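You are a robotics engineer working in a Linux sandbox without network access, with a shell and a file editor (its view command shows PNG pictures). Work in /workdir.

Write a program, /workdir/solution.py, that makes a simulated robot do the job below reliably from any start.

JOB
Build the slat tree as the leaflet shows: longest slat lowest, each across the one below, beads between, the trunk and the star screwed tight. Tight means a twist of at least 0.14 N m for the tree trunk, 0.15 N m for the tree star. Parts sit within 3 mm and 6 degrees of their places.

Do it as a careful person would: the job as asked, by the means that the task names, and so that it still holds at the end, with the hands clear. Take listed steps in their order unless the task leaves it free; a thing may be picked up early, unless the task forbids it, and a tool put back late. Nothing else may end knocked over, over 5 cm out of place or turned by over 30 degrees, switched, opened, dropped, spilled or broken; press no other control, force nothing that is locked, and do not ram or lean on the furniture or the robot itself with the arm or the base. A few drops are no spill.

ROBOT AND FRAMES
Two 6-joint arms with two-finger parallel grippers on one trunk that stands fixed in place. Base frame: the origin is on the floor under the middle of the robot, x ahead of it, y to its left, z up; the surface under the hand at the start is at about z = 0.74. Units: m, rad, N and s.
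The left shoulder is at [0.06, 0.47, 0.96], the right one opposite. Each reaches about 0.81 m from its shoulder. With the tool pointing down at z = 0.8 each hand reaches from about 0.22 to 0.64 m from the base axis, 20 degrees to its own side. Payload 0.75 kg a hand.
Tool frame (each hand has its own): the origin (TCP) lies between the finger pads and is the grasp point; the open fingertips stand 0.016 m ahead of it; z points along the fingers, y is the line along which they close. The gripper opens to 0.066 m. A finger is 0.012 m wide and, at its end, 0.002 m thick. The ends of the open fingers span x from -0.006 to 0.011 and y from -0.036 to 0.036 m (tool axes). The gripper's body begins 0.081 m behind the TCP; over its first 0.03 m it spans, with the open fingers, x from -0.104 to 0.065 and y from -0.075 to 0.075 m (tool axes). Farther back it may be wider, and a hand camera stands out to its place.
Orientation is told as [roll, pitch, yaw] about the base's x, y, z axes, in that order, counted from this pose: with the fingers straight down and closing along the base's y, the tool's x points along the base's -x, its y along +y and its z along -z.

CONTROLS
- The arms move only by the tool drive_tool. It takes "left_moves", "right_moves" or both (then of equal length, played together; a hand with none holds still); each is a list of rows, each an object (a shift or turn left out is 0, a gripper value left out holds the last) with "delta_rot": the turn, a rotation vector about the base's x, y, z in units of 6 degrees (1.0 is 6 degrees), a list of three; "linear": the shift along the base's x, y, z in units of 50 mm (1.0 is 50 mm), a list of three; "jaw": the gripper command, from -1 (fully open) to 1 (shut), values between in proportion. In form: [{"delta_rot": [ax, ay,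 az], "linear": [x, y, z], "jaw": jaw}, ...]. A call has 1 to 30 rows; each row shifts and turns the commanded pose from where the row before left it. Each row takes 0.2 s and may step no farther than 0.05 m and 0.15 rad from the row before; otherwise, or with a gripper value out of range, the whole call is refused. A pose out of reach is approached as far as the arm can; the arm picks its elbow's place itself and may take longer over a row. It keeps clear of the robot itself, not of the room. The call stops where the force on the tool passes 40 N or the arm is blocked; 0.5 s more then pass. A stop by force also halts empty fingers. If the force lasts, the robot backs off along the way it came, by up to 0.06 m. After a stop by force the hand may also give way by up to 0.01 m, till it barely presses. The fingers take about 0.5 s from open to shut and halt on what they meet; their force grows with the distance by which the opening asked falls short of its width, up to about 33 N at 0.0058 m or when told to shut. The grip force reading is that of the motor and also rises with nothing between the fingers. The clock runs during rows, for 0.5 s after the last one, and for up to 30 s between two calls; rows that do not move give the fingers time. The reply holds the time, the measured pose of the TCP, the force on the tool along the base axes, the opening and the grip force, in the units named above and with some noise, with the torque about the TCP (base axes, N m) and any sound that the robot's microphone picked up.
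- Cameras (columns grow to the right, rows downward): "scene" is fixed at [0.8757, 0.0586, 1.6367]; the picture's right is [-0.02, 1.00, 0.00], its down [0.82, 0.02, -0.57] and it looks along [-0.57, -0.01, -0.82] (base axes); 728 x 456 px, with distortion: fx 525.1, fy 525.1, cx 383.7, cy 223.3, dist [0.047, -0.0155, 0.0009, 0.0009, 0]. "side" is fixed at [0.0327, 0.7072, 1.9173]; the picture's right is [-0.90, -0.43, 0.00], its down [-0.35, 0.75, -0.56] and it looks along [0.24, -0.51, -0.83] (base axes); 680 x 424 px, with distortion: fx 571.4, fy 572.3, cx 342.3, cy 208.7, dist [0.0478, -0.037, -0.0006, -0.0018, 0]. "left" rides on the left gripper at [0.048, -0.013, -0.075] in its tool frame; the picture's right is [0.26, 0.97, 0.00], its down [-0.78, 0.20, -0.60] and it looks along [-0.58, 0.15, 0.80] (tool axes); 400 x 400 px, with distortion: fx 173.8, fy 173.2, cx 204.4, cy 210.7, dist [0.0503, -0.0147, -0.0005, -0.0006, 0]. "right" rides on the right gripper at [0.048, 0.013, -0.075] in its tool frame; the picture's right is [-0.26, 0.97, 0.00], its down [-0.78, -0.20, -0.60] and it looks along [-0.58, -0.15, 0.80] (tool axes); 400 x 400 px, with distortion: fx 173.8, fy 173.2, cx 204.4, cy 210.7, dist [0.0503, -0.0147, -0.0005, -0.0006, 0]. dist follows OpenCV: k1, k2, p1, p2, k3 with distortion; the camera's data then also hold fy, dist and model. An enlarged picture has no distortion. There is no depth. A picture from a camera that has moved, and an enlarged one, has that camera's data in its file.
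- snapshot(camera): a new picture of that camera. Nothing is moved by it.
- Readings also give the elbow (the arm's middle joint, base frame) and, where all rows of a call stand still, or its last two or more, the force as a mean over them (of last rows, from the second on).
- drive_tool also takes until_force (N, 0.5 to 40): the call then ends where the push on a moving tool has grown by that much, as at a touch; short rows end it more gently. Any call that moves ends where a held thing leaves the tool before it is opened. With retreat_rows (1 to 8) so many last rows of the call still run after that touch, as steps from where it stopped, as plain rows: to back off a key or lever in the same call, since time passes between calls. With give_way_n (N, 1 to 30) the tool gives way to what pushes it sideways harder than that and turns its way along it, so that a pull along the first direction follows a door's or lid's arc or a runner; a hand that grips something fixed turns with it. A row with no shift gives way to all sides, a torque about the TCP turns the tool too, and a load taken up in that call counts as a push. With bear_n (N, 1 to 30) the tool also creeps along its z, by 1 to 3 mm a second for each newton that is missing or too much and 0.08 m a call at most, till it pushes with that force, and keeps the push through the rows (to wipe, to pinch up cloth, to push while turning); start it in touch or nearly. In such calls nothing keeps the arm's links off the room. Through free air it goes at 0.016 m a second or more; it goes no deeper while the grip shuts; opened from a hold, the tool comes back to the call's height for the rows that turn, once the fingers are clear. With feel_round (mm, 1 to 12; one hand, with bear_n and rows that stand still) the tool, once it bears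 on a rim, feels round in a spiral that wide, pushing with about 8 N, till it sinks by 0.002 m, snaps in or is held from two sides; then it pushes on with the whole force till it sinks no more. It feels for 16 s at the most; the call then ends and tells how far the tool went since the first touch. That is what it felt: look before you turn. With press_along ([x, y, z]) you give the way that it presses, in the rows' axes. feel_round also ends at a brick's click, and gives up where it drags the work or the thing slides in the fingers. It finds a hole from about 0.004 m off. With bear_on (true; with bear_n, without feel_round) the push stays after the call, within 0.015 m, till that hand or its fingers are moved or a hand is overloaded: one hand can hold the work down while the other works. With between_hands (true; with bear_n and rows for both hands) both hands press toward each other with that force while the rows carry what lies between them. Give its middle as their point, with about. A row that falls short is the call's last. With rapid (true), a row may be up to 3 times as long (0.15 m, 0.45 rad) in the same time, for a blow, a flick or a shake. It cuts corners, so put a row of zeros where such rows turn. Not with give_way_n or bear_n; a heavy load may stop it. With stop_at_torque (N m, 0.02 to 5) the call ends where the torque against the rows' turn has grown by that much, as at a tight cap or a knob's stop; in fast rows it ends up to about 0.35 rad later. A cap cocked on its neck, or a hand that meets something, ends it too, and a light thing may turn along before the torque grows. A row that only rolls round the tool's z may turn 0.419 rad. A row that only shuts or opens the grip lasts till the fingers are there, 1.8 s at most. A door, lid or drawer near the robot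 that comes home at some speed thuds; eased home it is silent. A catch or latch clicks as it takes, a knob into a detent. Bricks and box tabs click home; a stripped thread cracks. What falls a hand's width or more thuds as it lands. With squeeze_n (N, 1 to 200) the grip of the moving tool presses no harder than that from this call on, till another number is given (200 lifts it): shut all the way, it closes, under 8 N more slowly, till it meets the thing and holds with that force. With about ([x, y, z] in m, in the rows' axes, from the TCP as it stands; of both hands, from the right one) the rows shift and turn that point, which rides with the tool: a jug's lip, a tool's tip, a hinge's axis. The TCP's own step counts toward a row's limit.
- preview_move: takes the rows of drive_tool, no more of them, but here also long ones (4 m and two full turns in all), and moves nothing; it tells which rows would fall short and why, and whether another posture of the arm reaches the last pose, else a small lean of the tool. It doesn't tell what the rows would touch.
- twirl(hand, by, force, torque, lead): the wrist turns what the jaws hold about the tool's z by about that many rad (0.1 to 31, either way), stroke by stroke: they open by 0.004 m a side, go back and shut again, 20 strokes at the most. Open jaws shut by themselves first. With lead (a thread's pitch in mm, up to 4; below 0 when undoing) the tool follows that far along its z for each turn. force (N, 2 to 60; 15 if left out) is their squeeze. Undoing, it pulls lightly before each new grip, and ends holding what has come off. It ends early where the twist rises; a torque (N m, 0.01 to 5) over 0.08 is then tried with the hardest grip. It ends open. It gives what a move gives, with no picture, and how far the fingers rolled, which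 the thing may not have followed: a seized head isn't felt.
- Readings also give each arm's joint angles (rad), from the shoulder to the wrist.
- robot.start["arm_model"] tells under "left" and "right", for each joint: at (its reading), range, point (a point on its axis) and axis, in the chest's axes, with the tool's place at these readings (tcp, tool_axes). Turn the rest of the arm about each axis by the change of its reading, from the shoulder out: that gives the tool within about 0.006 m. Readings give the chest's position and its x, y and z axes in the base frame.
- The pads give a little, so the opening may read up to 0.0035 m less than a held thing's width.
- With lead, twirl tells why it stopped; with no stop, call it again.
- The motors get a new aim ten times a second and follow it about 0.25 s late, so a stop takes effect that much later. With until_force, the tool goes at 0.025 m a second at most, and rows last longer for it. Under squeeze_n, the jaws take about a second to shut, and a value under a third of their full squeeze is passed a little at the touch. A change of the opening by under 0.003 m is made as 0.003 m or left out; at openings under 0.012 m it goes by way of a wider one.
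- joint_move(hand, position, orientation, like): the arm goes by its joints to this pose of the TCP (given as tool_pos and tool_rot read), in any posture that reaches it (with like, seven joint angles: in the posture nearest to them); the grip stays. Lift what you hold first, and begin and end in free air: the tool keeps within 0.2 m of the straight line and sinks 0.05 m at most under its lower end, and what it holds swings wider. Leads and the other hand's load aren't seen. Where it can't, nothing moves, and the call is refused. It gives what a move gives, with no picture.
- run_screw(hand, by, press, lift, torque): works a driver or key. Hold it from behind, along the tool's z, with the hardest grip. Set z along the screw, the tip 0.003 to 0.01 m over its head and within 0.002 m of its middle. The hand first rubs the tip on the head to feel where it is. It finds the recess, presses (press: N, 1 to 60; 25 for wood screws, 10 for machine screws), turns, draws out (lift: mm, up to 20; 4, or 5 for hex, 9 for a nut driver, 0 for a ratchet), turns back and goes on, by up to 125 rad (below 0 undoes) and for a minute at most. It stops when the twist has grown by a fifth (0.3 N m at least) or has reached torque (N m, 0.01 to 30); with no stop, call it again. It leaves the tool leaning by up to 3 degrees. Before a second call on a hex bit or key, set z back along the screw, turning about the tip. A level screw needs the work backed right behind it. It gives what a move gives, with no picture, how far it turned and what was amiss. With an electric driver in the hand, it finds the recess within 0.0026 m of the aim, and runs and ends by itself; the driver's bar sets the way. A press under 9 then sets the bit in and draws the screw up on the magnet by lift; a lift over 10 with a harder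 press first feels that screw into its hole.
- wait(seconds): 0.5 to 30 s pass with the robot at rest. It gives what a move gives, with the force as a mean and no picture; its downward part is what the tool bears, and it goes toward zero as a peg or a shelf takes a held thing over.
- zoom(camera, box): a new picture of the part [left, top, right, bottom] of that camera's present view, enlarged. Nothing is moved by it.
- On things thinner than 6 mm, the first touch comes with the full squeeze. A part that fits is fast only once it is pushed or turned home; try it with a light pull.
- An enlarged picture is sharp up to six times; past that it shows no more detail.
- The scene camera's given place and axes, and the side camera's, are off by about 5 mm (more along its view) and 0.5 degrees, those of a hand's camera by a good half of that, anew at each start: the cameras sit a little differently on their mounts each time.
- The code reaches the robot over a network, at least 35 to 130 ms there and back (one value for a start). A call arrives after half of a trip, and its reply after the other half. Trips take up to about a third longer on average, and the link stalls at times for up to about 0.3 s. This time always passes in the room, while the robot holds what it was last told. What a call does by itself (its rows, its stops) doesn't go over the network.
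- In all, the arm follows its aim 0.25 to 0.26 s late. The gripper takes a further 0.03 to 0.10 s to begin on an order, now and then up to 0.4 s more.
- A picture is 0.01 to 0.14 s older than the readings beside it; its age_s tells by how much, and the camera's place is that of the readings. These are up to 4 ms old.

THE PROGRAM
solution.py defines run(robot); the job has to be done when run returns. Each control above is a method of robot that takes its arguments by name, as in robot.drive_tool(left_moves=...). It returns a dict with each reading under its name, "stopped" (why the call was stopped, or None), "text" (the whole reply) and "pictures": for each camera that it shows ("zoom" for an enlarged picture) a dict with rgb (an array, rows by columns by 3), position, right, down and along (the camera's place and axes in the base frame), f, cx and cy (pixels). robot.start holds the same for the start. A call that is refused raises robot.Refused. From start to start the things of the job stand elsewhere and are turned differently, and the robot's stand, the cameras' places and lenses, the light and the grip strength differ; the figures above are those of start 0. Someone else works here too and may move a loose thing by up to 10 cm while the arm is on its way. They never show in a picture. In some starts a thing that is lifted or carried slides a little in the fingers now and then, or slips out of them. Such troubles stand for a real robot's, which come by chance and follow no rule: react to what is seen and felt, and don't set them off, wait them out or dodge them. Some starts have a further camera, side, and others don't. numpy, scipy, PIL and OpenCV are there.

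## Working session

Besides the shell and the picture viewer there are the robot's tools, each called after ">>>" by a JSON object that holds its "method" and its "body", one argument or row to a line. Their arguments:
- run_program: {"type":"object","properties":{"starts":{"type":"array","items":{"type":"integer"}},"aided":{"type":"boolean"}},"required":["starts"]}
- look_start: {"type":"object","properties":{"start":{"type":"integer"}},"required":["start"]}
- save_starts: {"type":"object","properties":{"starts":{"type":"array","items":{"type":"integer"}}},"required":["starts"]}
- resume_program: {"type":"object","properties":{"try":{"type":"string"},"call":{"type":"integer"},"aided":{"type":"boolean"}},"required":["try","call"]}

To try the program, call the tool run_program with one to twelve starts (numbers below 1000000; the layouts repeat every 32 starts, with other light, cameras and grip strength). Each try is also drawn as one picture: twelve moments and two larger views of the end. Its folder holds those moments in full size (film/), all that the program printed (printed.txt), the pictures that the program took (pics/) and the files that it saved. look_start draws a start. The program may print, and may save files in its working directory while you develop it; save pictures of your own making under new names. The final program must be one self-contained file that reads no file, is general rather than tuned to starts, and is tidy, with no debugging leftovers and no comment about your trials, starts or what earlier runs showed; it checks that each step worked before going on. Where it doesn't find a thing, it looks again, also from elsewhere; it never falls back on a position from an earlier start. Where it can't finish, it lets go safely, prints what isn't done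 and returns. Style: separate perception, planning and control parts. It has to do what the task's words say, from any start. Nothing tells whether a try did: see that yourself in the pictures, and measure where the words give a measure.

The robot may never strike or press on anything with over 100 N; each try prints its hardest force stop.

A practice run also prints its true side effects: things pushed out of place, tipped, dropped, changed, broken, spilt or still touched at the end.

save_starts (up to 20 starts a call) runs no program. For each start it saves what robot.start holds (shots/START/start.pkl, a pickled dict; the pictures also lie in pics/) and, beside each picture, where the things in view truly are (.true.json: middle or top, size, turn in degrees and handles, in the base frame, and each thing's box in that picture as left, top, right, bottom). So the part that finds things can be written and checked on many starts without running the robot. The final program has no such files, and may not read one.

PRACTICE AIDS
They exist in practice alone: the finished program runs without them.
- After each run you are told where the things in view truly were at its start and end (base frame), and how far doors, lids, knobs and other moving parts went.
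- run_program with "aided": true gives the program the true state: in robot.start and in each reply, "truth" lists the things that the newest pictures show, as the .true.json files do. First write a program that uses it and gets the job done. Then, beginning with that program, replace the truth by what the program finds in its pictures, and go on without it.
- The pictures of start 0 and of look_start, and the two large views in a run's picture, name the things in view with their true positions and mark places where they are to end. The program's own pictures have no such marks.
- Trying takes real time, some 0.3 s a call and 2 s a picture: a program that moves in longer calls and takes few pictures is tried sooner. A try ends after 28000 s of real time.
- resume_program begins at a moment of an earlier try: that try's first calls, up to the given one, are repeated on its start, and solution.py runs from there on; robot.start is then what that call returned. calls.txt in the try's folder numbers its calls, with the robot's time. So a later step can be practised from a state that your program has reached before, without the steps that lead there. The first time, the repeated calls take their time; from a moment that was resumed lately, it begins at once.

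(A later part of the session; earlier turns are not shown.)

View /workdir/dev/a.png

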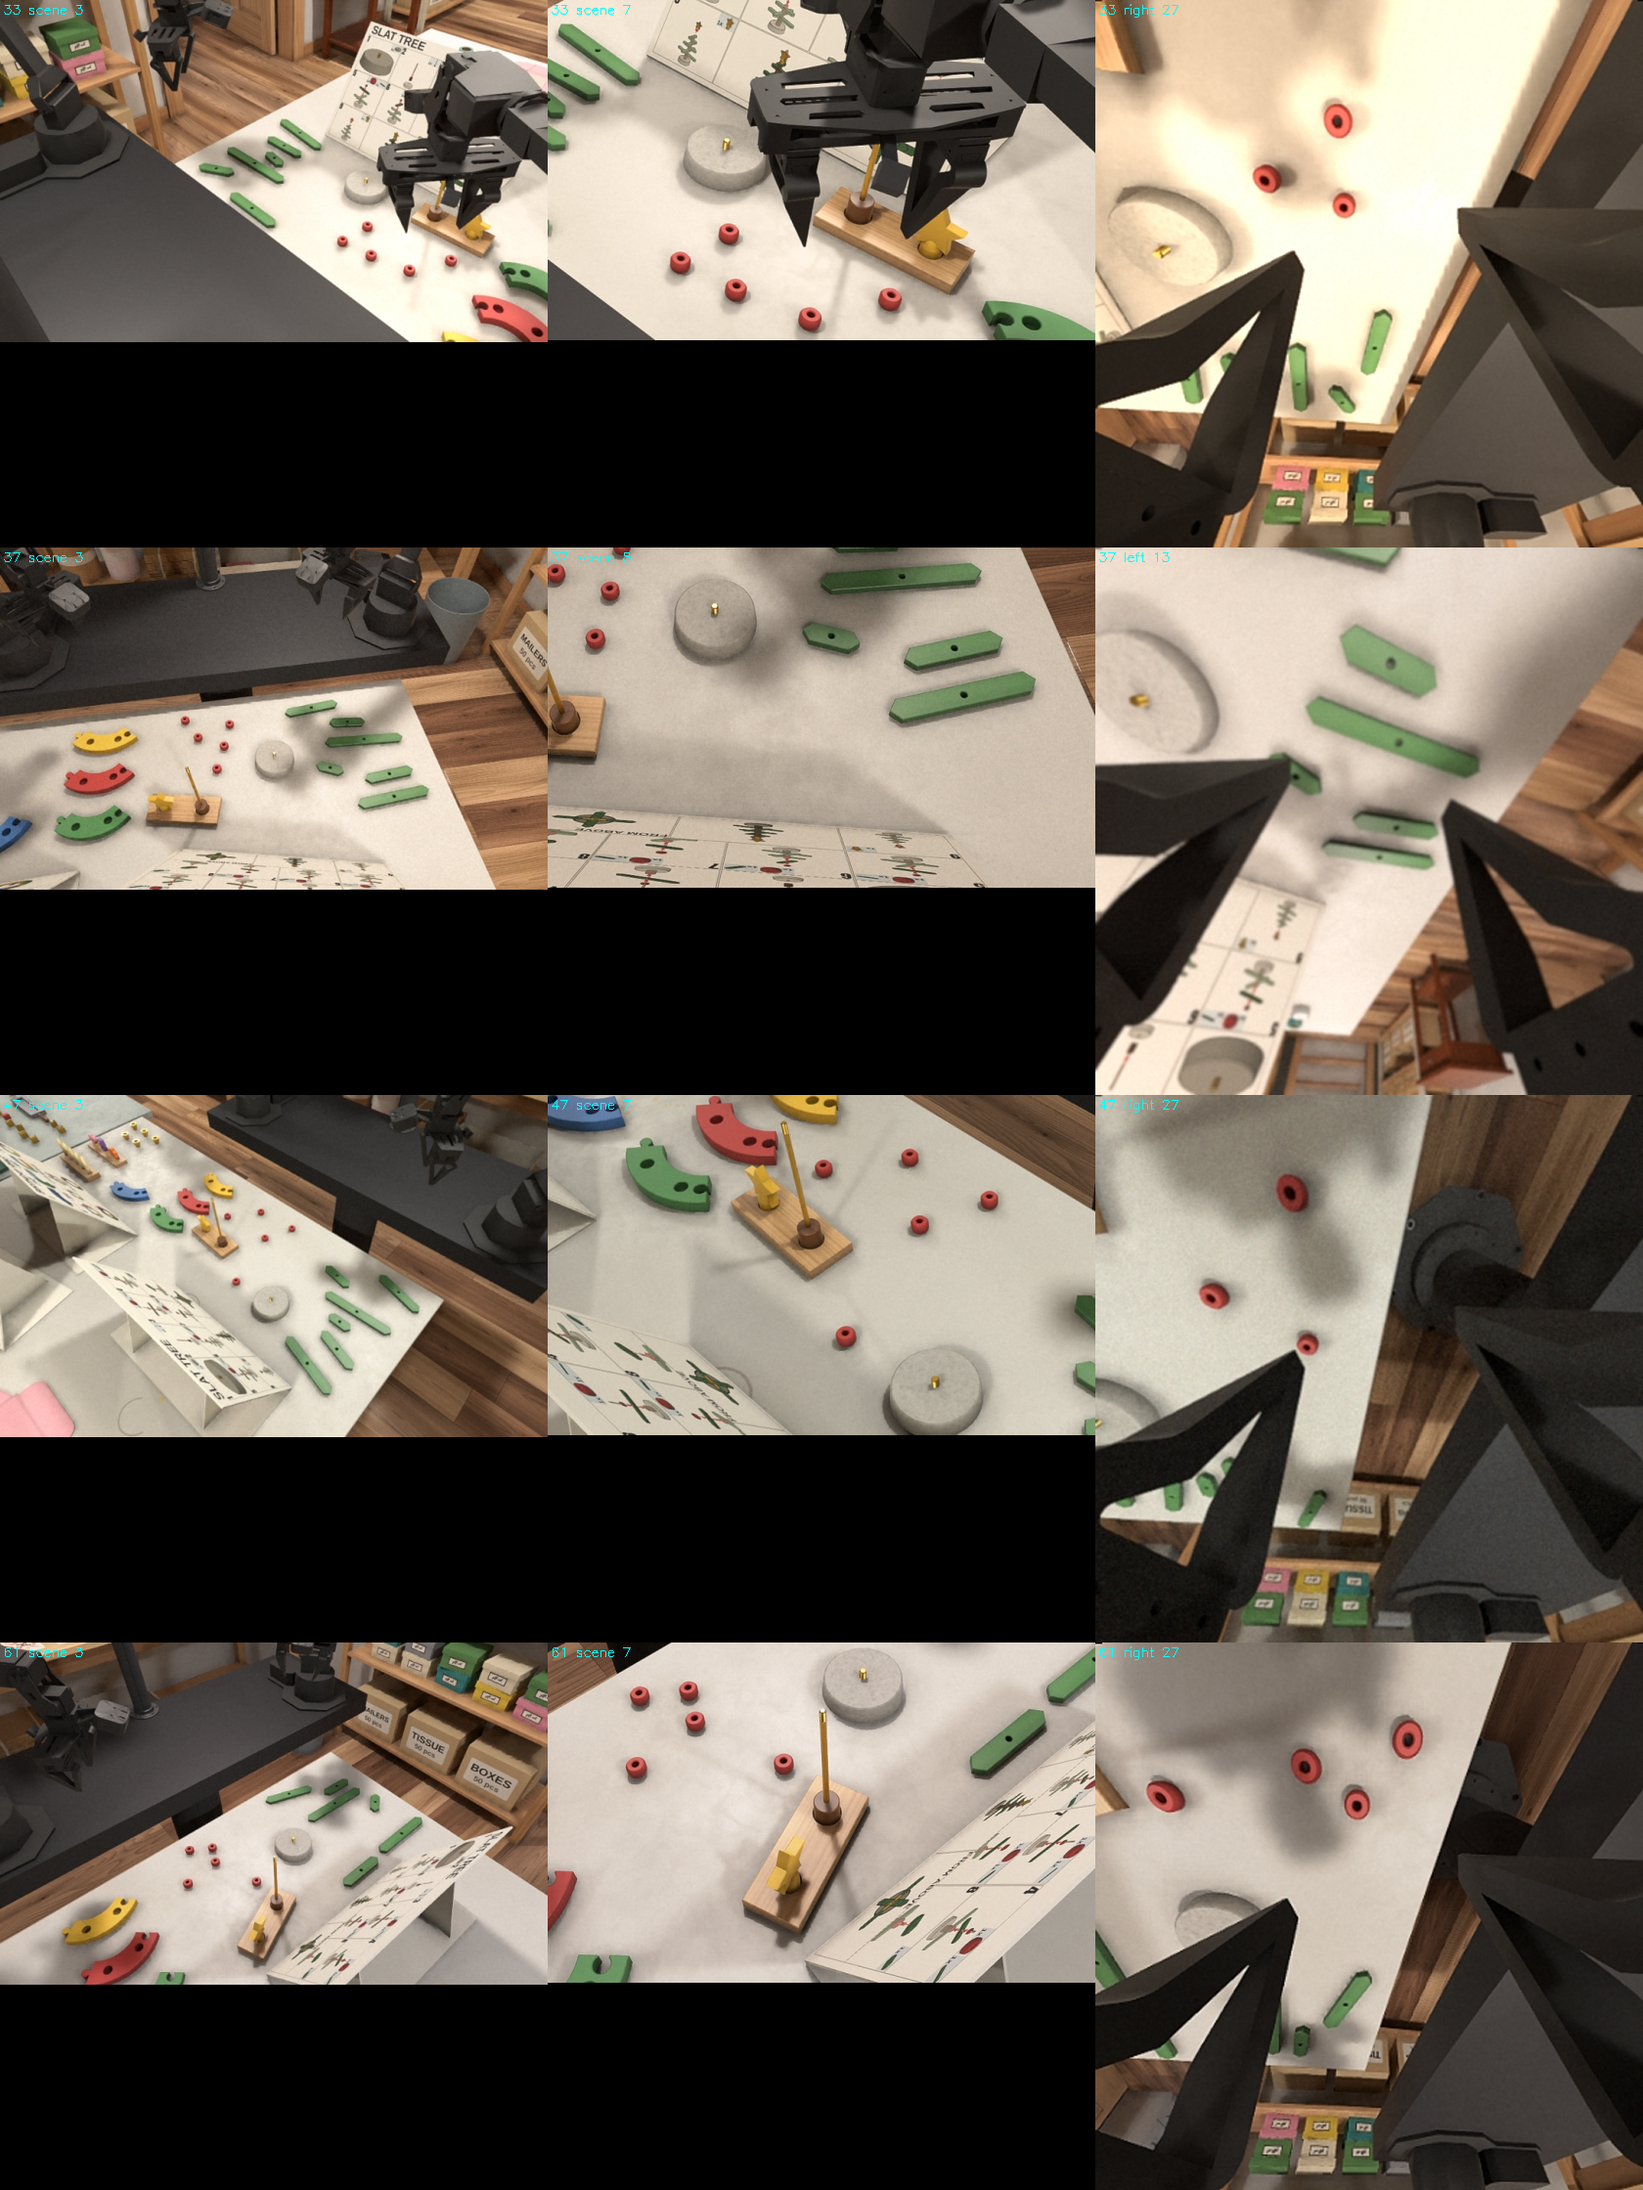

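```bash
cd /workdir; ls; wc -l src/* dev/*.py; cat dev/opt.py; cat dev/build.py; cat dev/y1.py
```

```text
dev
pics
runs
shots
solution.py
src
start0
   146 src/10_geometry.py
   128 src/20_shapes.py
   280 src/30_estimate.py
   272 src/32_filter.py
    65 src/34_hand.py
   233 src/36_scene.py
   153 src/40_space.py
   271 src/42_plan.py
   149 src/50_control.py
   216 src/54_skills.py
   305 src/60_job.py
     9 dev/aim.py
    37 dev/base0.py
     5 dev/build.py
     9 dev/cam0.py
    31 dev/col.py
    11 dev/col2.py
     8 dev/ed.py
    34 dev/err1.py
    59 dev/fake.py
     6 dev/fing.py
    20 dev/fing2.py
    80 dev/fitshape.py
    19 dev/fr.py
    24 dev/fr2.py
    16 dev/kin0.py
    14 dev/lag.py
    12 dev/lag2.py
    22 dev/lag3.py
    14 dev/lag4.py
    14 dev/lag5.py
    14 dev/lag6.py
    15 dev/lay.py
    28 dev/lib.py
    17 dev/mont.py
     9 dev/mv.py
     7 dev/offline.py
     1 dev/opt.py
    27 dev/ortho.py
     4 dev/q.py
    12 dev/reach.py
    16 dev/show.py
    28 dev/t1.py
    16 dev/t2.py
    26 dev/t3.py
    17 dev/t4.py
    13 dev/tr.py
    66 dev/vis0.py
    18 dev/vw.py
    47 dev/x1.py
    22 dev/x2.py
    25 dev/x3.py
    33 dev/x4.py
    38 dev/x5.py
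    42 dev/x6.py
    57 dev/x7.py
    64 dev/x8.py
   138 dev/xp.py
   122 dev/y1.py
  3584 total
STOP='set the base'
import sys,glob
parts=sorted(glob.glob('/workdir/src/[1-6]*.py'))
if len(sys.argv)>1: parts=[p for p in parts if '/6' not in p or sys.argv[1].startswith('y')]+(['/workdir/dev/xp.py'] if sys.argv[1].startswith('x') else [])+['/workdir/dev/%s.py'%sys.argv[1]]
s=''.join(open(p).read() for p in parts)
compile(s,'solution.py','exec');open('/workdir/solution.py','w').write(s);print(len(s.splitlines()),'lines')

# ---- dev wrapper: logging only ----
import pickle,time,traceback,os
np.set_printoptions(precision=1,suppress=True,linewidth=200)
LOG=[];REPLAY=None;STOP=None;RESUME=None;HOOK=None
import glob,io
if os.path.exists('/workdir/dev/opt.py'): exec(open('/workdir/dev/opt.py').read())
def folder(n):
    a,_,b=str(n).partition('.');return glob.glob('/workdir/runs/%03d_start%s'%(int(a),b or '*'))[0]
class Halt(BaseException): pass
class Spy:
    def __init__(s,r):
        s.r=r;s.start=r.start;s.Refused=r.Refused;s.tag='';s.n=0;s.old=[];s.clock=0;s.depth=0;s.out=open('trace.txt','w');s.truth=None;s.skip=None
        if REPLAY:
            d=folder(REPLAY[0]);s.start=pickle.load(open(d+'/start.pkl','rb'))
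            s.old=[e for f in sorted(glob.glob(d+'/log_*.pkl')) for e in pickle.load(open(f,'rb'))];s.old=([None]*(s.old[0]['n']-1)+s.old)[:REPLAY[1]]
    def say(s,*a): print('%4d %5.0f %s'%(s.n,s.clock,' '*s.depth),*a,file=s.out,flush=True)
    def __getattr__(s,n):
        def f(**k):
            if s.n<len(s.old):
                e=s.old[s.n];assert (e['kind']=='pic')==(n in('snapshot','zoom')),(s.n,n)
                r=e['r'] if e['kind']=='move' else dict(pictures={'zoom' if n=='zoom' else k['camera']:e['pic']},truth=e['truth'])
                if s.n==len(s.old)-1: s.say('-- live from here')
            else: r=getattr(s.r,n)(**k)
            s.n+=1;s.clock=r.get('clock',s.clock)
            if n in('snapshot','zoom'): LOG.append(dict(kind='pic',tag=s.tag,cam=k['camera'],pic=list(r['pictures'].values())[0],truth=r.get('truth'),n=s.n));s.truth=r.get('truth')
            else:
                LOG.append(dict(kind='move',tag=s.tag,call=n,args=k,r={a:b for a,b in r.items() if a!='pictures'},n=s.n))
                odd=[l for l in r['text'].split('\n') if any(w in l.lower() for w in('sound','heard','thud','click','crack','short'))]
                if r['stopped'] or odd: s.say('!!',r['stopped'],odd)
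            return r
        return f
def label(x):
    if isinstance(x,Hand): return x.name
    if isinstance(x,Thing): return x.kind+('%d'%round(x.length/MM) if x.length else '')
    if isinstance(x,Grasp): return 'G(%s %s lean%.0f off%.0f c%.2f)'%(x.hand.name,label(x.thing),x.style[1]/DEG,x.style[2]/MM,x.cost)
    if isinstance(x,(float,np.floating)): return '%.3g'%x
    if isinstance(x,(int,str,bool,np.bool_)): return str(x)
    if isinstance(x,np.ndarray) and x.shape==(4,4): return str((x[:3,3]/MM).round().astype(int))
    return ''
NAMES={'tree slat':'slat','barrel bead':'bead','cast stone base':'base','tree trunk':'trunk','tree star':'star','trunk holder':'holder'}
def instrument(spy,job):
    def wrapm(cls,name,after=None):
        g=getattr(cls,name)
        def f(self,*a,**k):
            spy.say(name,*[l for l in map(label,a) if l]);spy.depth+=1;old=spy.tag;spy.tag=name
            try:
                r=g(self,*a,**k)
                if after: spy.say('=',after(self,a,r))
                return r
            except Setback as e:
                if not hasattr(e,'said'): e.said=1;spy.say('SETBACK',e)
                raise
            finally: spy.depth-=1;spy.tag=old
        setattr(cls,name,f)
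    inv=lambda s,a,r:' '.join('%s(%d,%d)'%(label(t),t.credit,len(t.witnesses)) for t in s.world.things)
    for n in 'survey look_again'.split(): wrapm(Job,n,inv)
    for n in 'place_base set_trunk screw_trunk add_layer square set_star screw_star check_tree clear_hands put_aside'.split():
        if hasattr(Job,n): wrapm(Job,n)
    def wrapq(cls,name,after):
        g=getattr(cls,name)
        def f(self,*a,**k):
            r=g(self,*a,**k);spy.say(name,after(self,a,r));return r
        setattr(cls,name,f)
    wrapm(Skills,'pick',lambda s,a,r:('gap %.1f'%(a[0].hand.gap/MM),'in hand',str((a[0].thing.local[:3,3]-a[0].grip[:3,3])/MM),str(turn_vector(a[0].thing.local[:3,:3]@a[0].grip[:3,:3].T)/DEG)))
    for n in 'set_down thread hold_down regrip'.split(): wrapm(Skills,n)
    wrapm(Skills,'wrench',lambda s,a,r:r)
    wrapq(Skills,'line_up',lambda s,a,r:(r,str(a[0].miss(a[1](0),a[0].load().local[:3,3])/MM)))
    wrapq(Skills,'stroke',lambda s,a,r:(r,a[0].twist,'q6 %.2f'%a[0].arm.read[5],'z %.1f'%(a[1].local[2,3]/MM)))
    wrapq(Hand,'press',lambda s,a,r:'%s %s lag %s z %.1f'%(s.name,a[0]/MM,s.lag/MM,(s.load() or s.tool).place()[2]/MM))
    wrapq(Hand,'holds',lambda s,a,r:(r,s.gap))
    def record(view,sightings):
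        W=job.world;e=LOG[-1] if LOG else None
        if e and e['kind']=='pic':
            e.update(campose=view.camera.pose(),white=view.camera.white,things=[(t.kind,t.length,t.pose()) for t in W.things],tools=[(h.pose(),h.gap) for h in W.hands])
    g0=Scene.study
    def study(self,view):
        t0=time.process_time();b=view.camera.pose();S=g0(self,view);d=inverse(b)@view.camera.pose();record(view,S)
        spy.say('. %s%s %.1fmm %.1fdeg'%(view.camera.name[:2],'z' if view.lens.distortion is None else '',norm(d[:3,3])/MM,norm(turn_vector(d[:3,:3]))/DEG),' '.join('%s%d'%(t.kind[:2].upper() if q.missing else t.kind[:2],min(9,q.share*10)) for t,q in S.items() if q.points>=8),'%.1fs'%(time.process_time()-t0))
        return S
    Scene.study=study
    for n in('measure','take_stock'):
        def mk(g):
            def f(self,view,*a):
                r=g(self,view,*a)
                if view: record(view,None)
                return r
            return f
        setattr(Scene,n,mk(getattr(Scene,n)))
    p0=Job.persist
    def persist(self,name,step,*a,**k):
        if STOP and STOP in name: raise Halt()
        if spy.skip:
            if name!=spy.skip: return True
            spy.skip=None
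        elif not spy.depth:
            with open('state_%04d.pkl'%spy.n,'wb') as f: Pk(f).dump((name,job.__dict__))
        return p0(self,name,step,*a,**k)
    Job.persist=persist
class Pk(pickle.Pickler):
    def persistent_id(s,o):
        if isinstance(o,Spy): return 'robot'
        if isinstance(o,type) and globals().get(o.__name__) is o and o.__module__==__name__: return 'c:'+o.__name__
def restore(spy,run,n):
    class Un(pickle.Unpickler):
        def persistent_load(s,p): return spy if p=='robot' else globals()[p[2:]]
    name,d=Un(open(folder(run)+'/state_%04d.pkl'%n,'rb')).load()
    job=Job.__new__(Job);job.__dict__.update(d);spy.n=n;spy.skip=name
    return job
def run(robot):
    spy=Spy(robot);t0=time.time()
    try:
        job=restore(spy,*RESUME) if RESUME else Job(spy)
        instrument(spy,job)
        if HOOK: HOOK(job,spy)
        job.run()
    except Halt: print('halted')
    except Exception: print(traceback.format_exc()[-900:])
    finally:
        print('calls',spy.n,'sim %.0f'%spy.clock,'real %.0f'%(time.time()-t0),'cpu %.0f'%time.process_time())
        pickle.dump(spy.start,open('start.pkl','wb'))
        for k in range(0,len(LOG),120): pickle.dump(LOG[k:k+120],open('log_%02d.pkl'%(k//120),'wb'))
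```

```bash
cd /workdir; cat src/10_geometry* src/20_shapes* src/30_estimate*
```

```text
"""Builds the slat tree: trunk on the base, six crossed slats with beads between, star on top.

Parts of this file:
  geometry    rigid motions and the arms' kinematics
  shapes      models of the kit's parts and of the hands
  perception  one filter that fits those models to pictures; it also calibrates arms and cameras
  planning    clearances, grasps, places and paths
  control     moving and gripping with a soft, sticky arm
  job         the leaflet's steps, each with its check
"""
import cv2
import numpy as np
from scipy.sparse.csgraph import dijkstra
from scipy.spatial import ConvexHull
from scipy.spatial.distance import cdist
from scipy.spatial.transform import Rotation

# ======================================================================================
# Geometry
# ======================================================================================

MM = 0.001
DEG = np.pi / 180
UP = np.array([0.0, 0.0, 1.0])
POINTING_DOWN = np.diag([-1.0, 1.0, -1.0])


def norm(v):
    return float(np.linalg.norm(v))


def unit(v):
    return np.asarray(v, float) / max(norm(v), 1e-12)


def wrap(angle, period=2 * np.pi):
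    return (angle + period / 2) % period - period / 2


def turn(vector):
    return Rotation.from_rotvec(vector).as_matrix()


def turn_vector(matrix):
    return Rotation.from_matrix(matrix).as_rotvec()


def turn_x(a):
    return np.array([[1, 0, 0], [0, np.cos(a), -np.sin(a)], [0, np.sin(a), np.cos(a)]])


def turn_y(a):
    return np.array([[np.cos(a), 0, np.sin(a)], [0, 1, 0], [-np.sin(a), 0, np.cos(a)]])


def turn_z(a):
    return np.array([[np.cos(a), -np.sin(a), 0], [np.sin(a), np.cos(a), 0], [0, 0, 1]])


def frame(place=(0, 0, 0), axes=None):
    pose = np.eye(4)
    pose[:3, 3] = place
    if axes is not None:
        pose[:3, :3] = axes
    return pose


def inverse(pose):
    return frame(-pose[:3, :3].T @ pose[:3, 3], pose[:3, :3].T)


def carry(pose, points):
    return np.asarray(points, float) @ pose[:3, :3].T + pose[:3, 3]


def shifted(pose, shift):
    return frame(pose[:3, 3] + shift, pose[:3, :3])


def heading(pose):
    """Direction of the pose's x axis seen from above."""
    return float(np.arctan2(pose[1, 0], pose[0, 0]))


def slant(pose):
    """Angle between the pose's z axis and the vertical."""
    return float(np.arccos(min(1.0, abs(pose[2, 2]))))


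def adjoint(pose):
    """Takes a twist (shift, turn) in the pose's own axes to one about the base's origin."""
    axes = pose[:3, :3]
    return np.block([[axes, np.cross(pose[:3, 3], axes.T).T], [np.zeros((3, 3)), axes]])


def tool_axes(yaw, lean):
    """Tool axes whose fingers point down and, by the lean, forward along the yaw."""
    return turn_z(yaw) @ turn_y(-lean) @ POINTING_DOWN


class Chain:
    """One arm as azimuth, shoulder, elbow, forearm roll, wrist pitch and wrist roll."""

    TO_TOOL = np.array([[0.0, 0, 1], [0, 1, 0], [-1, 0, 0]])

    def __init__(self, model, chest):
        points = carry(chest, model['point'])
        self.shoulder = points[1]
        self.upper = norm(points[3] - points[1])
        self.fore = norm(points[5] - points[3])
        self.hand = norm(carry(chest, model['tcp']) - points[5])

    def links(self, q):
        """Places of the elbow and the wrist, the six joint axes and the tool's pose."""
        a = turn_z(q[0]) @ turn_y(q[1])
        b = a @ turn_y(q[2])
        c = b @ turn_x(q[3]) @ turn_y(q[4])
        elbow = self.shoulder + self.upper * a[:, 0]
        wrist = elbow + self.fore * b[:, 0]
        axes = np.array([UP, a[:, 1], a[:, 1], b[:, 0], c[:, 1], c[:, 0]])
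        return elbow, wrist, axes, frame(wrist + self.hand * c[:, 0], c @ turn_x(q[5]) @ self.TO_TOOL)

    def pose(self, q):
        return self.links(q)[3]

    def twists(self, q):
        elbow, wrist, axes, _ = self.links(q)
        points = np.array([self.shoulder, self.shoulder, elbow, wrist, wrist, wrist])
        return np.vstack([np.cross(points, axes).T, axes.T])

    def wrist(self, pose):
        return pose[:3, 3] - self.hand * pose[:3, 2]

    def stretch(self, pose):
        return norm(self.wrist(pose) - self.shoulder)

    def joints(self, pose):
        d = self.wrist(pose) - self.shoulder
        span, a, b = norm(d), self.upper, self.fore
        azimuth = np.arctan2(d[1], d[0])
        rise = np.arctan2(d[2], np.hypot(d[0], d[1])) + np.arccos(min(1, (a * a + span ** 2 - b * b) / (2 * a * span)))
        bend = np.pi - np.arccos(max(-1, (a * a + b * b - span ** 2) / (2 * a * b)))
        m = (turn_z(azimuth) @ turn_y(bend - rise)).T @ pose[:3, :3] @ self.TO_TOOL.T
        return np.array([azimuth, -rise, bend, np.arctan2(m[1, 0], -m[2, 0]),
                         np.arccos(np.clip(m[0, 0], -1, 1)), np.arctan2(m[0, 1], m[0, 2])])


# ======================================================================================
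# Shapes. A part's origin is the middle of its underside, with z along its hole.
# ======================================================================================

TABLE_Z = 0.74
BASE_RADIUS, BASE_HEIGHT, STUD_TOP = 47 * MM, 24.3 * MM, 36.4 * MM
COLLAR_RADIUS, COLLAR_HEIGHT, ROD_RADIUS, TRUNK_HEIGHT = 13 * MM, 34 * MM, 3 * MM, 186 * MM
SLAT_LENGTHS = [190 * MM, 165 * MM, 140 * MM, 115 * MM, 90 * MM, 65 * MM]
SLAT_WIDTH, SLAT_HEIGHT, HOLE_RADIUS = 23.6 * MM, 10.8 * MM, 3.5 * MM
BEAD_RADIUS, BEAD_HEIGHT = 10.3 * MM, 14.8 * MM
STAR_HEIGHT, STAR_RADIUS, STAR_THICKNESS = 67 * MM, 28 * MM, 11.3 * MM
TRUNK_SEAT, STAR_SEAT = 5 * MM, 8 * MM      # floors of the holder's two pockets
POCKET_OFFSET = 40 * MM
FINGERTIP = 16 * MM                         # ahead of the TCP
FULL_GAP = 66 * MM


class Solid:
    """A convex piece of a thing. Its outline is looked for in pictures unless paint is None."""

    def __init__(self, points, paint, coarse=None):
        self.points, self.paint = np.asarray(points, float), paint
        self.coarse = self.points if coarse is None else coarse
        self.planes = np.unique(ConvexHull(self.coarse).equations.round(6), axis=0)
        self.middle = (self.coarse.min(0) + self.coarse.max(0)) / 2
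        self.radius = np.linalg.norm(self.coarse - self.middle, axis=1).max()


class Rim:
    """A circular edge within a thing's outline, seen only from the side that it faces."""

    def __init__(self, radius, z, paint, facing=1):
        self.points, self.paint, self.facing = rings([(radius, z)], 48), paint, facing
        self.middle, self.radius = np.array([0, 0, z]), radius


def rings(profile, count):
    a = np.arange(count) * 2 * np.pi / count
    return np.concatenate([np.c_[r * np.cos(a), r * np.sin(a), np.full(count, z)] for r, z in profile])


def lathe(profile_mm, paint):
    profile = np.array(profile_mm) * MM
    return Solid(rings(profile, 48), paint, rings(profile, 12))


def box(low_mm, high_mm, paint=None):
    ends = np.array([low_mm, high_mm]) * MM
    return Solid([[x, y, z] for x in ends[:, 0] for y in ends[:, 1] for z in ends[:, 2]], paint)


def hole_rims(height):
    return [Rim(HOLE_RADIUS, height - 0.7 * MM, 'hole'), Rim(HOLE_RADIUS, 0.7 * MM, 'hole', -1)]


def slat_shape(length):
    layers = []
    for z, inset in ((0, 0.6 * MM), (0.6 * MM, 0), (SLAT_HEIGHT - 0.6 * MM, 0), (SLAT_HEIGHT, 0.6 * MM)):
        end, side = length / 2 - 0.3 * MM - 1.41 * inset, SLAT_WIDTH / 2 - inset
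        neck = end - 0.92 * side
        layers.append([(x, y, z) for x, y in ((end, 0), (neck, side), (-neck, side), (-end, 0), (-neck, -side), (neck, -side))])
    return [Solid(np.concatenate(layers), 'green')] + hole_rims(SLAT_HEIGHT)


def bead_shape():
    return [lathe([(8.6, 0), (10, 2.2), (10.3, 4.2), (10.3, 10.6), (10, 12.6), (8.6, 14.8)], 'red')] + hole_rims(BEAD_HEIGHT)


def base_shape():
    return [lathe([(47, 0), (45, 22), (43.1, 24.3)], 'stone'), Rim(43.1 * MM, BASE_HEIGHT, 'stone'),
            lathe([(3.85, 24.3), (3.85, 35.4), (2.85, 36.4)], 'yellow')]


def trunk_shape():
    return [lathe([(12, 0), (12.9, 1), (12.9, 33), (12, 34)], 'brown'),
            lathe([(2.8, 34), (2.8, 185), (1.9, 186)], 'yellow')]


def star_shape():
    middle = np.array([0, STAR_HEIGHT - STAR_RADIUS])
    pieces = [lathe([(11, 0), (11, 11), (8.5, 18), (5, 25)], 'yellow')]
    for k in range(5):
        corners = [middle + r * np.array([np.sin(a), np.cos(a)]) for r, a in
                   ((0, 0), (0.48 * STAR_RADIUS, (72 * k - 36) * DEG), (STAR_RADIUS, 72 * k * DEG),
                    (0.48 * STAR_RADIUS, (72 * k + 36) * DEG))]
        pieces.append(Solid([[x, s * STAR_THICKNESS / 2, z] for x, z in corners for s in (-1, 1)], 'yellow'))
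    return pieces


def holder_shape():
    return [box((-74.9, -30, 0), (74.9, 30, 15.3), 'wood')]


def finger_shape(side):
    """A finger in tool axes, with its pad on the plane y = 0, from sections (half width, y, y, z)."""
    sections = [(7, 0, 2, 16), (12, 0, 9, -10), (19, 5, 17, -38), (29, 7, 27, -52), (27, 7, 27, -81)]
    corners = MM * np.array([[(s * x, side * y, z) for s in (-1, 1) for y in (inner, outer)] for x, inner, outer, z in sections])
    return [Solid(corners[:3].reshape(-1, 3), None), Solid(corners[2:].reshape(-1, 3), None)]


# Balls (x, y, z, radius) in tool axes: the finger rail, the wrist, the bracket and the camera.
PALM_BALLS = MM * np.array(
    [(x, y, -96, 17) for x in (-15, 15) for y in (-60, -36, -12, 12, 36, 60)]
    + [(0, 0, z, 32) for z in (-125, -150, -175, -200)]
    + [(-45, 0, -125, 20), (-80, -10, -110, 25), (-80, 10, -110, 25), (53, -13, -80, 13), (53, 13, -80, 13)], float)

# Balls that fill a finger, from its tip on, with its pad on the plane y = 0.
FINGER_BALLS = MM * np.array([(side * x, y, z, radius) for x, y, z, radius in (
    (4, 1, 13, 3), (5, 2, 5, 4), (7, 4, -7, 5), (9, 7, -21, 7), (11, 11, -37, 9), (17, 17, -55, 13), (17, 17, -72, 13))
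    for side in (-1, 1)], float)


def balls_of(kind, length):
    """Balls that roughly fill a part, the one at its middle first."""
    if kind == 'slat':
        ends = length / 2 / MM - 11
        return MM * np.array([(x, 0, 5, 12) for x in np.r_[0, np.linspace(-ends, ends, 8)]])
    if kind == 'holder':
        return MM * np.array([(x, 0, 0, 33) for x in (0, -55, -28, 28, 55)], float)
    if kind == 'base':
        return np.c_[np.vstack([(0, 0, 12 * MM), rings([(33 * MM, 12 * MM)], 10)]), np.full(11, 16 * MM)]
    return MM * np.array({'bead': [(0, 0, 7, 11)], 'star': [(0, 0, 39, 28), (0, 0, 7, 12)],
                          'trunk': [(0, 0, z, 15 if z < 34 else 7) for z in (90, 10, 24, 45, 60, 75, 105, 120, 150, 180)]}[kind], float)


def carry_balls(pose, balls):
    return np.c_[carry(pose, balls[:, :3]), balls[:, 3]]

# ======================================================================================
# Perception, 1: frames whose poses are estimated, and pictures
# ======================================================================================


class Node:
    """A rigid frame. Its error is a twist in its own axes, held in the filter's columns."""

    def __init__(self, columns, local, parent=None):
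        self.columns, self.local, self.parent = columns, local, parent

    def pose(self):
        return self.local if self.parent is None else self.parent.pose() @ self.local

    def place(self):
        return self.pose()[:3, 3].copy()

    def twists(self, size):
        """How the frame moves with each of the filter's errors."""
        result = np.zeros((6, size)) if self.parent is None else self.parent.twists(size)
        if self.columns is not None:
            result[:, self.columns] = adjoint(self.pose())
        return result

    def value(self):
        return self.local

    def assign(self, value, error):
        self.local = value @ frame(error[:3], turn(error[3:]))


class ArmNode(Node):
    """The tool's true pose: the joints as read, plus their offsets and their sag under gravity."""

    SPREAD = np.r_[np.array([1.5, 2, 2.5, 3, 3, 4]) * DEG, np.array([1, 1, 0.5]) * DEG, [1 * MM] * 3]

    def __init__(self, columns, chain):
        super().__init__(columns, np.zeros(len(self.SPREAD)))
        self.chain, self.read, self.cache = chain, None, (None, None)

    @staticmethod
    def influence(q):
        result = np.hstack([np.eye(6), np.zeros((6, 3))])
        forearm = np.cos(q[1] + q[2])
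        tool = forearm * np.cos(q[4]) - np.sin(q[1] + q[2]) * np.sin(q[4]) * np.cos(q[3])
        result[1, 6] = 0.7 * np.cos(q[1]) + 0.5 * forearm + 0.1 * tool - 0.8
        result[2, 7] = forearm + 0.2 * tool - 0.9
        result[4, 8] = tool
        return result

    def true_pose(self, q):
        return shifted(self.chain.pose(q + self.influence(q) @ self.local[:9]), self.local[9:])

    def joints_for(self, pose):
        """The readings at which the tool truly has this pose."""
        q = self.chain.joints(shifted(pose, -self.local[9:]))
        return q - self.influence(q - self.local[:6]) @ self.local[:9]

    def pose(self):
        key = self.read.tobytes() + self.local.tobytes()
        if key != self.cache[0]:
            self.cache = key, self.true_pose(self.read)
        return self.cache[1]

    def twists(self, size):
        result, influence = np.zeros((6, size)), self.influence(self.read)
        joints = self.chain.twists(self.read + influence @ self.local[:9])
        result[:, self.columns] = np.hstack([joints @ influence, np.eye(6)[:, :3]])
        return result

    def assign(self, value, error):
        self.local = value + error


class Thing(Node):
    def __init__(self, kind, shape, columns, local, parent=None, length=0.0):
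        super().__init__(columns, local, parent)
        self.kind, self.shape, self.length = kind, shape, length
        self.solids = [piece for piece in shape if isinstance(piece, Solid)]
        self.credit, self.witnesses = 1, set()      # how often, and by which cameras, it was confirmed

    def balls(self):
        return carry_balls(self.pose(), balls_of(self.kind, self.length))

    def above(self, height):
        """The point on its axis at a height over its underside."""
        return carry(self.pose(), (0, 0, height))


def sample(image, pixels):
    """Bilinear samples of an image at an array of (column, row)."""
    flat = np.ascontiguousarray(pixels, np.float32).reshape(-1, 2)
    rows = -(-max(len(flat), 1) // 1000)
    padded = np.zeros((rows * 1000, 2), np.float32)
    padded[:len(flat)] = flat
    values = cv2.remap(image, padded.reshape(rows, 1000, 2), None, cv2.INTER_LINEAR, borderMode=cv2.BORDER_REPLICATE)
    return values.reshape((-1,) + image.shape[2:])[:len(flat)].reshape(pixels.shape[:-1] + image.shape[2:])


def given_pose(picture):
    left, _, right = np.linalg.svd(np.array([picture['right'], picture['down'], picture['along']], float).T)
    return frame(picture['position'], left @ right)


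def white_of(rgb):
    """A camera's colour cast, from the bright and nearly grey pixels."""
    pixels = rgb[::2, ::2].reshape(-1, 3).astype(float)
    grey = pixels[(pixels.max(1) > 110) & (pixels.max(1) < 250) & (pixels.min(1) > 0.75 * pixels.max(1))]
    if len(grey) < 300:
        return np.array([1.05, 1.0, 0.92])
    white = np.median(grey, axis=0)
    return white / white[1]


class Lens:
    def __init__(self, picture):
        self.focal = np.array([picture['f'], picture.get('fy') or picture['f']], float)
        self.centre = np.array([picture['cx'], picture['cy']], float)
        self.distortion = picture.get('dist')
        self.size = np.array(picture['rgb'].shape[1::-1])

    def pixels(self, points):
        """Pixels of points that are given in the camera's axes."""
        depth = np.maximum(points[..., 2], 1e-3)
        x, y = points[..., 0] / depth, points[..., 1] / depth
        if self.distortion is not None:
            k1, k2, p1, p2, k3 = self.distortion
            r2 = np.minimum(x * x + y * y, 3.0)
            gain = 1 + k1 * r2 + k2 * r2 ** 2 + k3 * r2 ** 3
            x, y = x * gain + 2 * p1 * x * y + p2 * (r2 + 2 * x * x), y * gain + p1 * (r2 + 2 * y * y) + 2 * p2 * x * y
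        return np.clip(np.stack([x, y], -1) * self.focal + self.centre, -2e4, 2e4)

    def rays(self, pixels):
        pixels = np.asarray(pixels, float)
        rays = np.concatenate([(pixels - self.centre) / self.focal, np.ones(pixels.shape[:-1] + (1,))], -1)
        for _ in range(5):
            rays[..., :2] += (pixels - self.pixels(rays)) / self.focal
        return rays

    def shows(self, pixels, border=0):
        return ((pixels >= border) & (pixels <= self.size - 1 - border)).all(-1)


class Camera(Node):
    def __init__(self, name, columns, local, parent, picture):
        super().__init__(columns, local, parent)
        self.name, self.given, self.lens, self.white = name, local, Lens(picture), white_of(picture['rgb'])


class View:
    """A picture, with maps that are about 1 where it has a paint's colour and 0 where it is grey."""

    TINTS = ('green', 'red', 'yellow', 'wood')

    def __init__(self, camera, picture):
        self.camera, self.lens = camera, Lens(picture)
        self.rgb = (picture['rgb'] / camera.white).astype(np.float32)
        clipped = np.clip((picture['rgb'].min(-1, keepdims=True) - 225.0) / 25, 0, 1).astype(np.float32)
        self.rgb += clipped * (self.rgb[..., 1:2] - self.rgb)
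        self.smooth = cv2.GaussianBlur(self.rgb, (0, 0), 0.7)
        red, green, blue = np.moveaxis(np.log(self.smooth + 6), -1, 0)
        a, b = red - green, green - blue
        yellow = np.minimum(np.minimum((b - a) / 0.33, b / 0.6), (a + 0.08) / 0.2)
        self.maps = {'green': np.minimum(-a / 0.28, (b + 0.08) / 0.3), 'red': (a - np.abs(b)) / 0.6, 'yellow': yellow,
                     'wood': np.minimum(np.minimum(a / 0.22, b / 0.27), np.minimum(1.5 - 5 * (b - a), 1.0 - 10 * (a - b))),
                     'stone': np.minimum(1.3 - 6 * np.hypot(a, b), (green - 3.3) / 0.8)}
        self.maps['brown'] = np.minimum(np.minimum(a / 0.35, b / 0.25), 2 - 3.5 * (a - b))
        self.maps = {paint: np.clip(values, 0, 1) for paint, values in self.maps.items()}

    def pixels(self, points):
        return self.lens.pixels(carry(inverse(self.camera.pose()), points))

    def slopes(self, points):
        """Pixels per metre, as an array of points by 2 by 3."""
        steps = self.pixels(points[:, None] + 1e-5 * np.vstack([np.eye(3), np.zeros(3)]))
        return ((steps[:, :3] - steps[:, 3:]) / 1e-5).transpose(0, 2, 1)

    def on_level(self, pixels, z):
        """Where the rays through pixels meet a height; far away for those that never do."""
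        pose = self.camera.pose()
        rays = self.lens.rays(pixels) @ pose[:3, :3].T
        return pose[:3, 3] + rays * ((z - pose[2, 3]) / np.minimum(rays[..., 2], -1e-3))[..., None]

    def paint(self, name, pixels):
        return sample(self.maps[name], pixels)

    def find_edges(self, paint, pixels, normals, reach):
        """For outline points: how far along its normal the picture has each edge, and whether it has one."""
        steps = np.arange(-np.ceil(reach.max()) - 3, np.ceil(reach.max()) + 3.1, 0.5)
        lines = pixels[:, None] + normals[:, None] * steps[None, :, None]
        rows, inner = np.arange(len(pixels)), np.arange(6, len(steps) - 7)
        nearness = np.where(np.abs(steps[inner]) <= reach[:, None], np.exp(-(steps[inner] / reach[:, None]) ** 2), 0)
        if paint in self.TINTS:
            painted = self.paint(paint, lines) > 0.5
            score = nearness * (painted[:, inner] & ~painted[:, inner + 1] & ~painted[:, inner + 4])
            best = inner[score.argmax(1)]
            colours = sample(self.rgb, lines[rows[:, None], best[:, None] + np.arange(-6, 7)])
            # Only the hue that the ground lacks is measured, so shadows beside the edge have no say.
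            ground = colours[:, 10:].mean(1) + 1
            hue = colours[:, :4].mean(1) + 1
            hue -= ground * ((hue * ground).sum(1) / (ground ** 2).sum(1))[:, None]
            tint = np.einsum('nsc,nc->ns', colours, hue / (np.linalg.norm(hue, axis=1)[:, None] + 1e-6))
            peak = tint[:, :7].argmax(1)
            inside, outside = tint[rows, peak], tint[:, 10:].mean(1)
            cover = np.clip((tint - outside[:, None]) / np.maximum(inside - outside, 1)[:, None], 0, 1)
            cover[np.arange(13) < peak[:, None]] = 1
            offset = steps[best - 6] + 0.5 * (cover.sum(1) - 0.5)
            found = (score.max(1) > 0) & (inside - outside > 4)
        else:
            colours = sample(self.smooth, lines)
            change = colours[:, 2:] - colours[:, :-2]
            level = colours[:, 1:-1].mean(-1) + 25
            strength = (change.mean(-1) if paint in ('hole', 'black') else np.linalg.norm(change, axis=-1) / 1.7) / level
            here, before, after = strength[:, inner - 1], strength[:, inner - 2], strength[:, inner]
            good = (here >= before) & (here > after) & (here > (0.012 if paint == 'stone' else 0.03))
            if paint in self.maps:
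                good &= self.paint(paint, lines[:, inner - 4]) > 0.5
            score = nearness * good * np.sqrt(np.maximum(here, 0))
            k = score.argmax(1)
            here, before, after = here[rows, k], before[rows, k], after[rows, k]
            offset = steps[inner[k]] + 0.25 * (after - before) / np.maximum(2 * here - before - after, 1e-9)
            found = score.max(1) > 0
        return offset, found & self.lens.shows(pixels + normals * offset[:, None], 3)


def outline(view, thing, piece, count=90):
    """Points on a piece's outline (in the thing's axes) and their outward normals in the picture."""
    nothing = np.zeros((0, 3)), np.zeros((0, 2))
    to_camera = inverse(view.camera.pose()) @ thing.pose()
    points, seen = piece.points, carry(to_camera, piece.points)
    if seen[:, 2].max() < 0.02:
        return nothing
    if isinstance(piece, Rim):
        eye = inverse(to_camera)[:3, 3] - piece.middle
        if piece.facing * eye[2] < 0.4 * norm(eye) or piece.radius * view.lens.focal[0] < 5 * norm(eye):
            return nothing
    if seen[:, 2].min() < 0.015:
        front = seen[:, 2] >= 0.015
        a, b = np.meshgrid(np.flatnonzero(front), np.flatnonzero(~front))
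        share = ((seen[a, 2] - 0.015) / (seen[a, 2] - seen[b, 2]))[..., None]
        points = np.vstack([points[front], (points[a] * (1 - share) + points[b] * share).reshape(-1, 3)])
        seen = carry(to_camera, points)
    flat = seen[:, :2] / seen[:, 2:] * view.lens.focal + view.lens.centre
    if (flat.max(0) < 0).any() or (flat.min(0) > view.lens.size).any():
        return nothing
    a = cv2.convexHull(flat.astype(np.float32), returnPoints=False)[:, 0]
    b = np.roll(a, -1)
    sides = flat[b] - flat[a]
    lengths = np.linalg.norm(sides, axis=1) + 1e-9
    ends = np.r_[0, np.cumsum(lengths)]
    along = np.arange(1.0, ends[-1], max(2.0, ends[-1] / 3000))
    k = np.searchsorted(ends, along) - 1
    share = (along - ends[k]) / lengths[k]
    share = (share * seen[a[k], 2] / (share * seen[a[k], 2] + (1 - share) * seen[b[k], 2]))[:, None]
    samples = points[a[k]] * (1 - share) + points[b[k]] * share
    normals = np.c_[sides[k, 1], -sides[k, 0]] / lengths[k, None]
    normals *= np.sign(((flat[a[k]] - flat[a].mean(0)) * normals).sum(1))[:, None]
    keep = np.flatnonzero(view.lens.shows(view.lens.pixels(carry(to_camera, samples)), 4))
    keep = keep[::max(1, len(keep) // count)]
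    return samples[keep], normals[keep]


def ray_spans(eye, points, pose, solid, margin):
    """Where the rays from the eye (0) through the points (1) enter and leave a slightly grown solid."""
    back = inverse(pose)
    start = carry(back, eye)
    rates = (carry(back, points) - start) @ solid.planes[:, :3].T
    room = margin - (solid.planes[:, :3] @ start + solid.planes[:, 3])
    crossing = room / np.where(np.abs(rates) < 1e-12, 1e-12, rates)
    return np.where(rates < 0, crossing, -np.inf).max(1), np.where(rates >= 0, crossing, np.inf).min(1)


def ray_gaps(eye, points, middles):
    """For each ray and each of some places: how near it passes, and where along it."""
    rays, towards = points - eye, middles - eye
    along = np.maximum(rays @ towards.T / (rays ** 2).sum(1)[:, None], 0)
    squares = (towards ** 2).sum(1) - along ** 2 * (rays ** 2).sum(1)[:, None]
    return np.sqrt(np.maximum(squares, 0)), along
```

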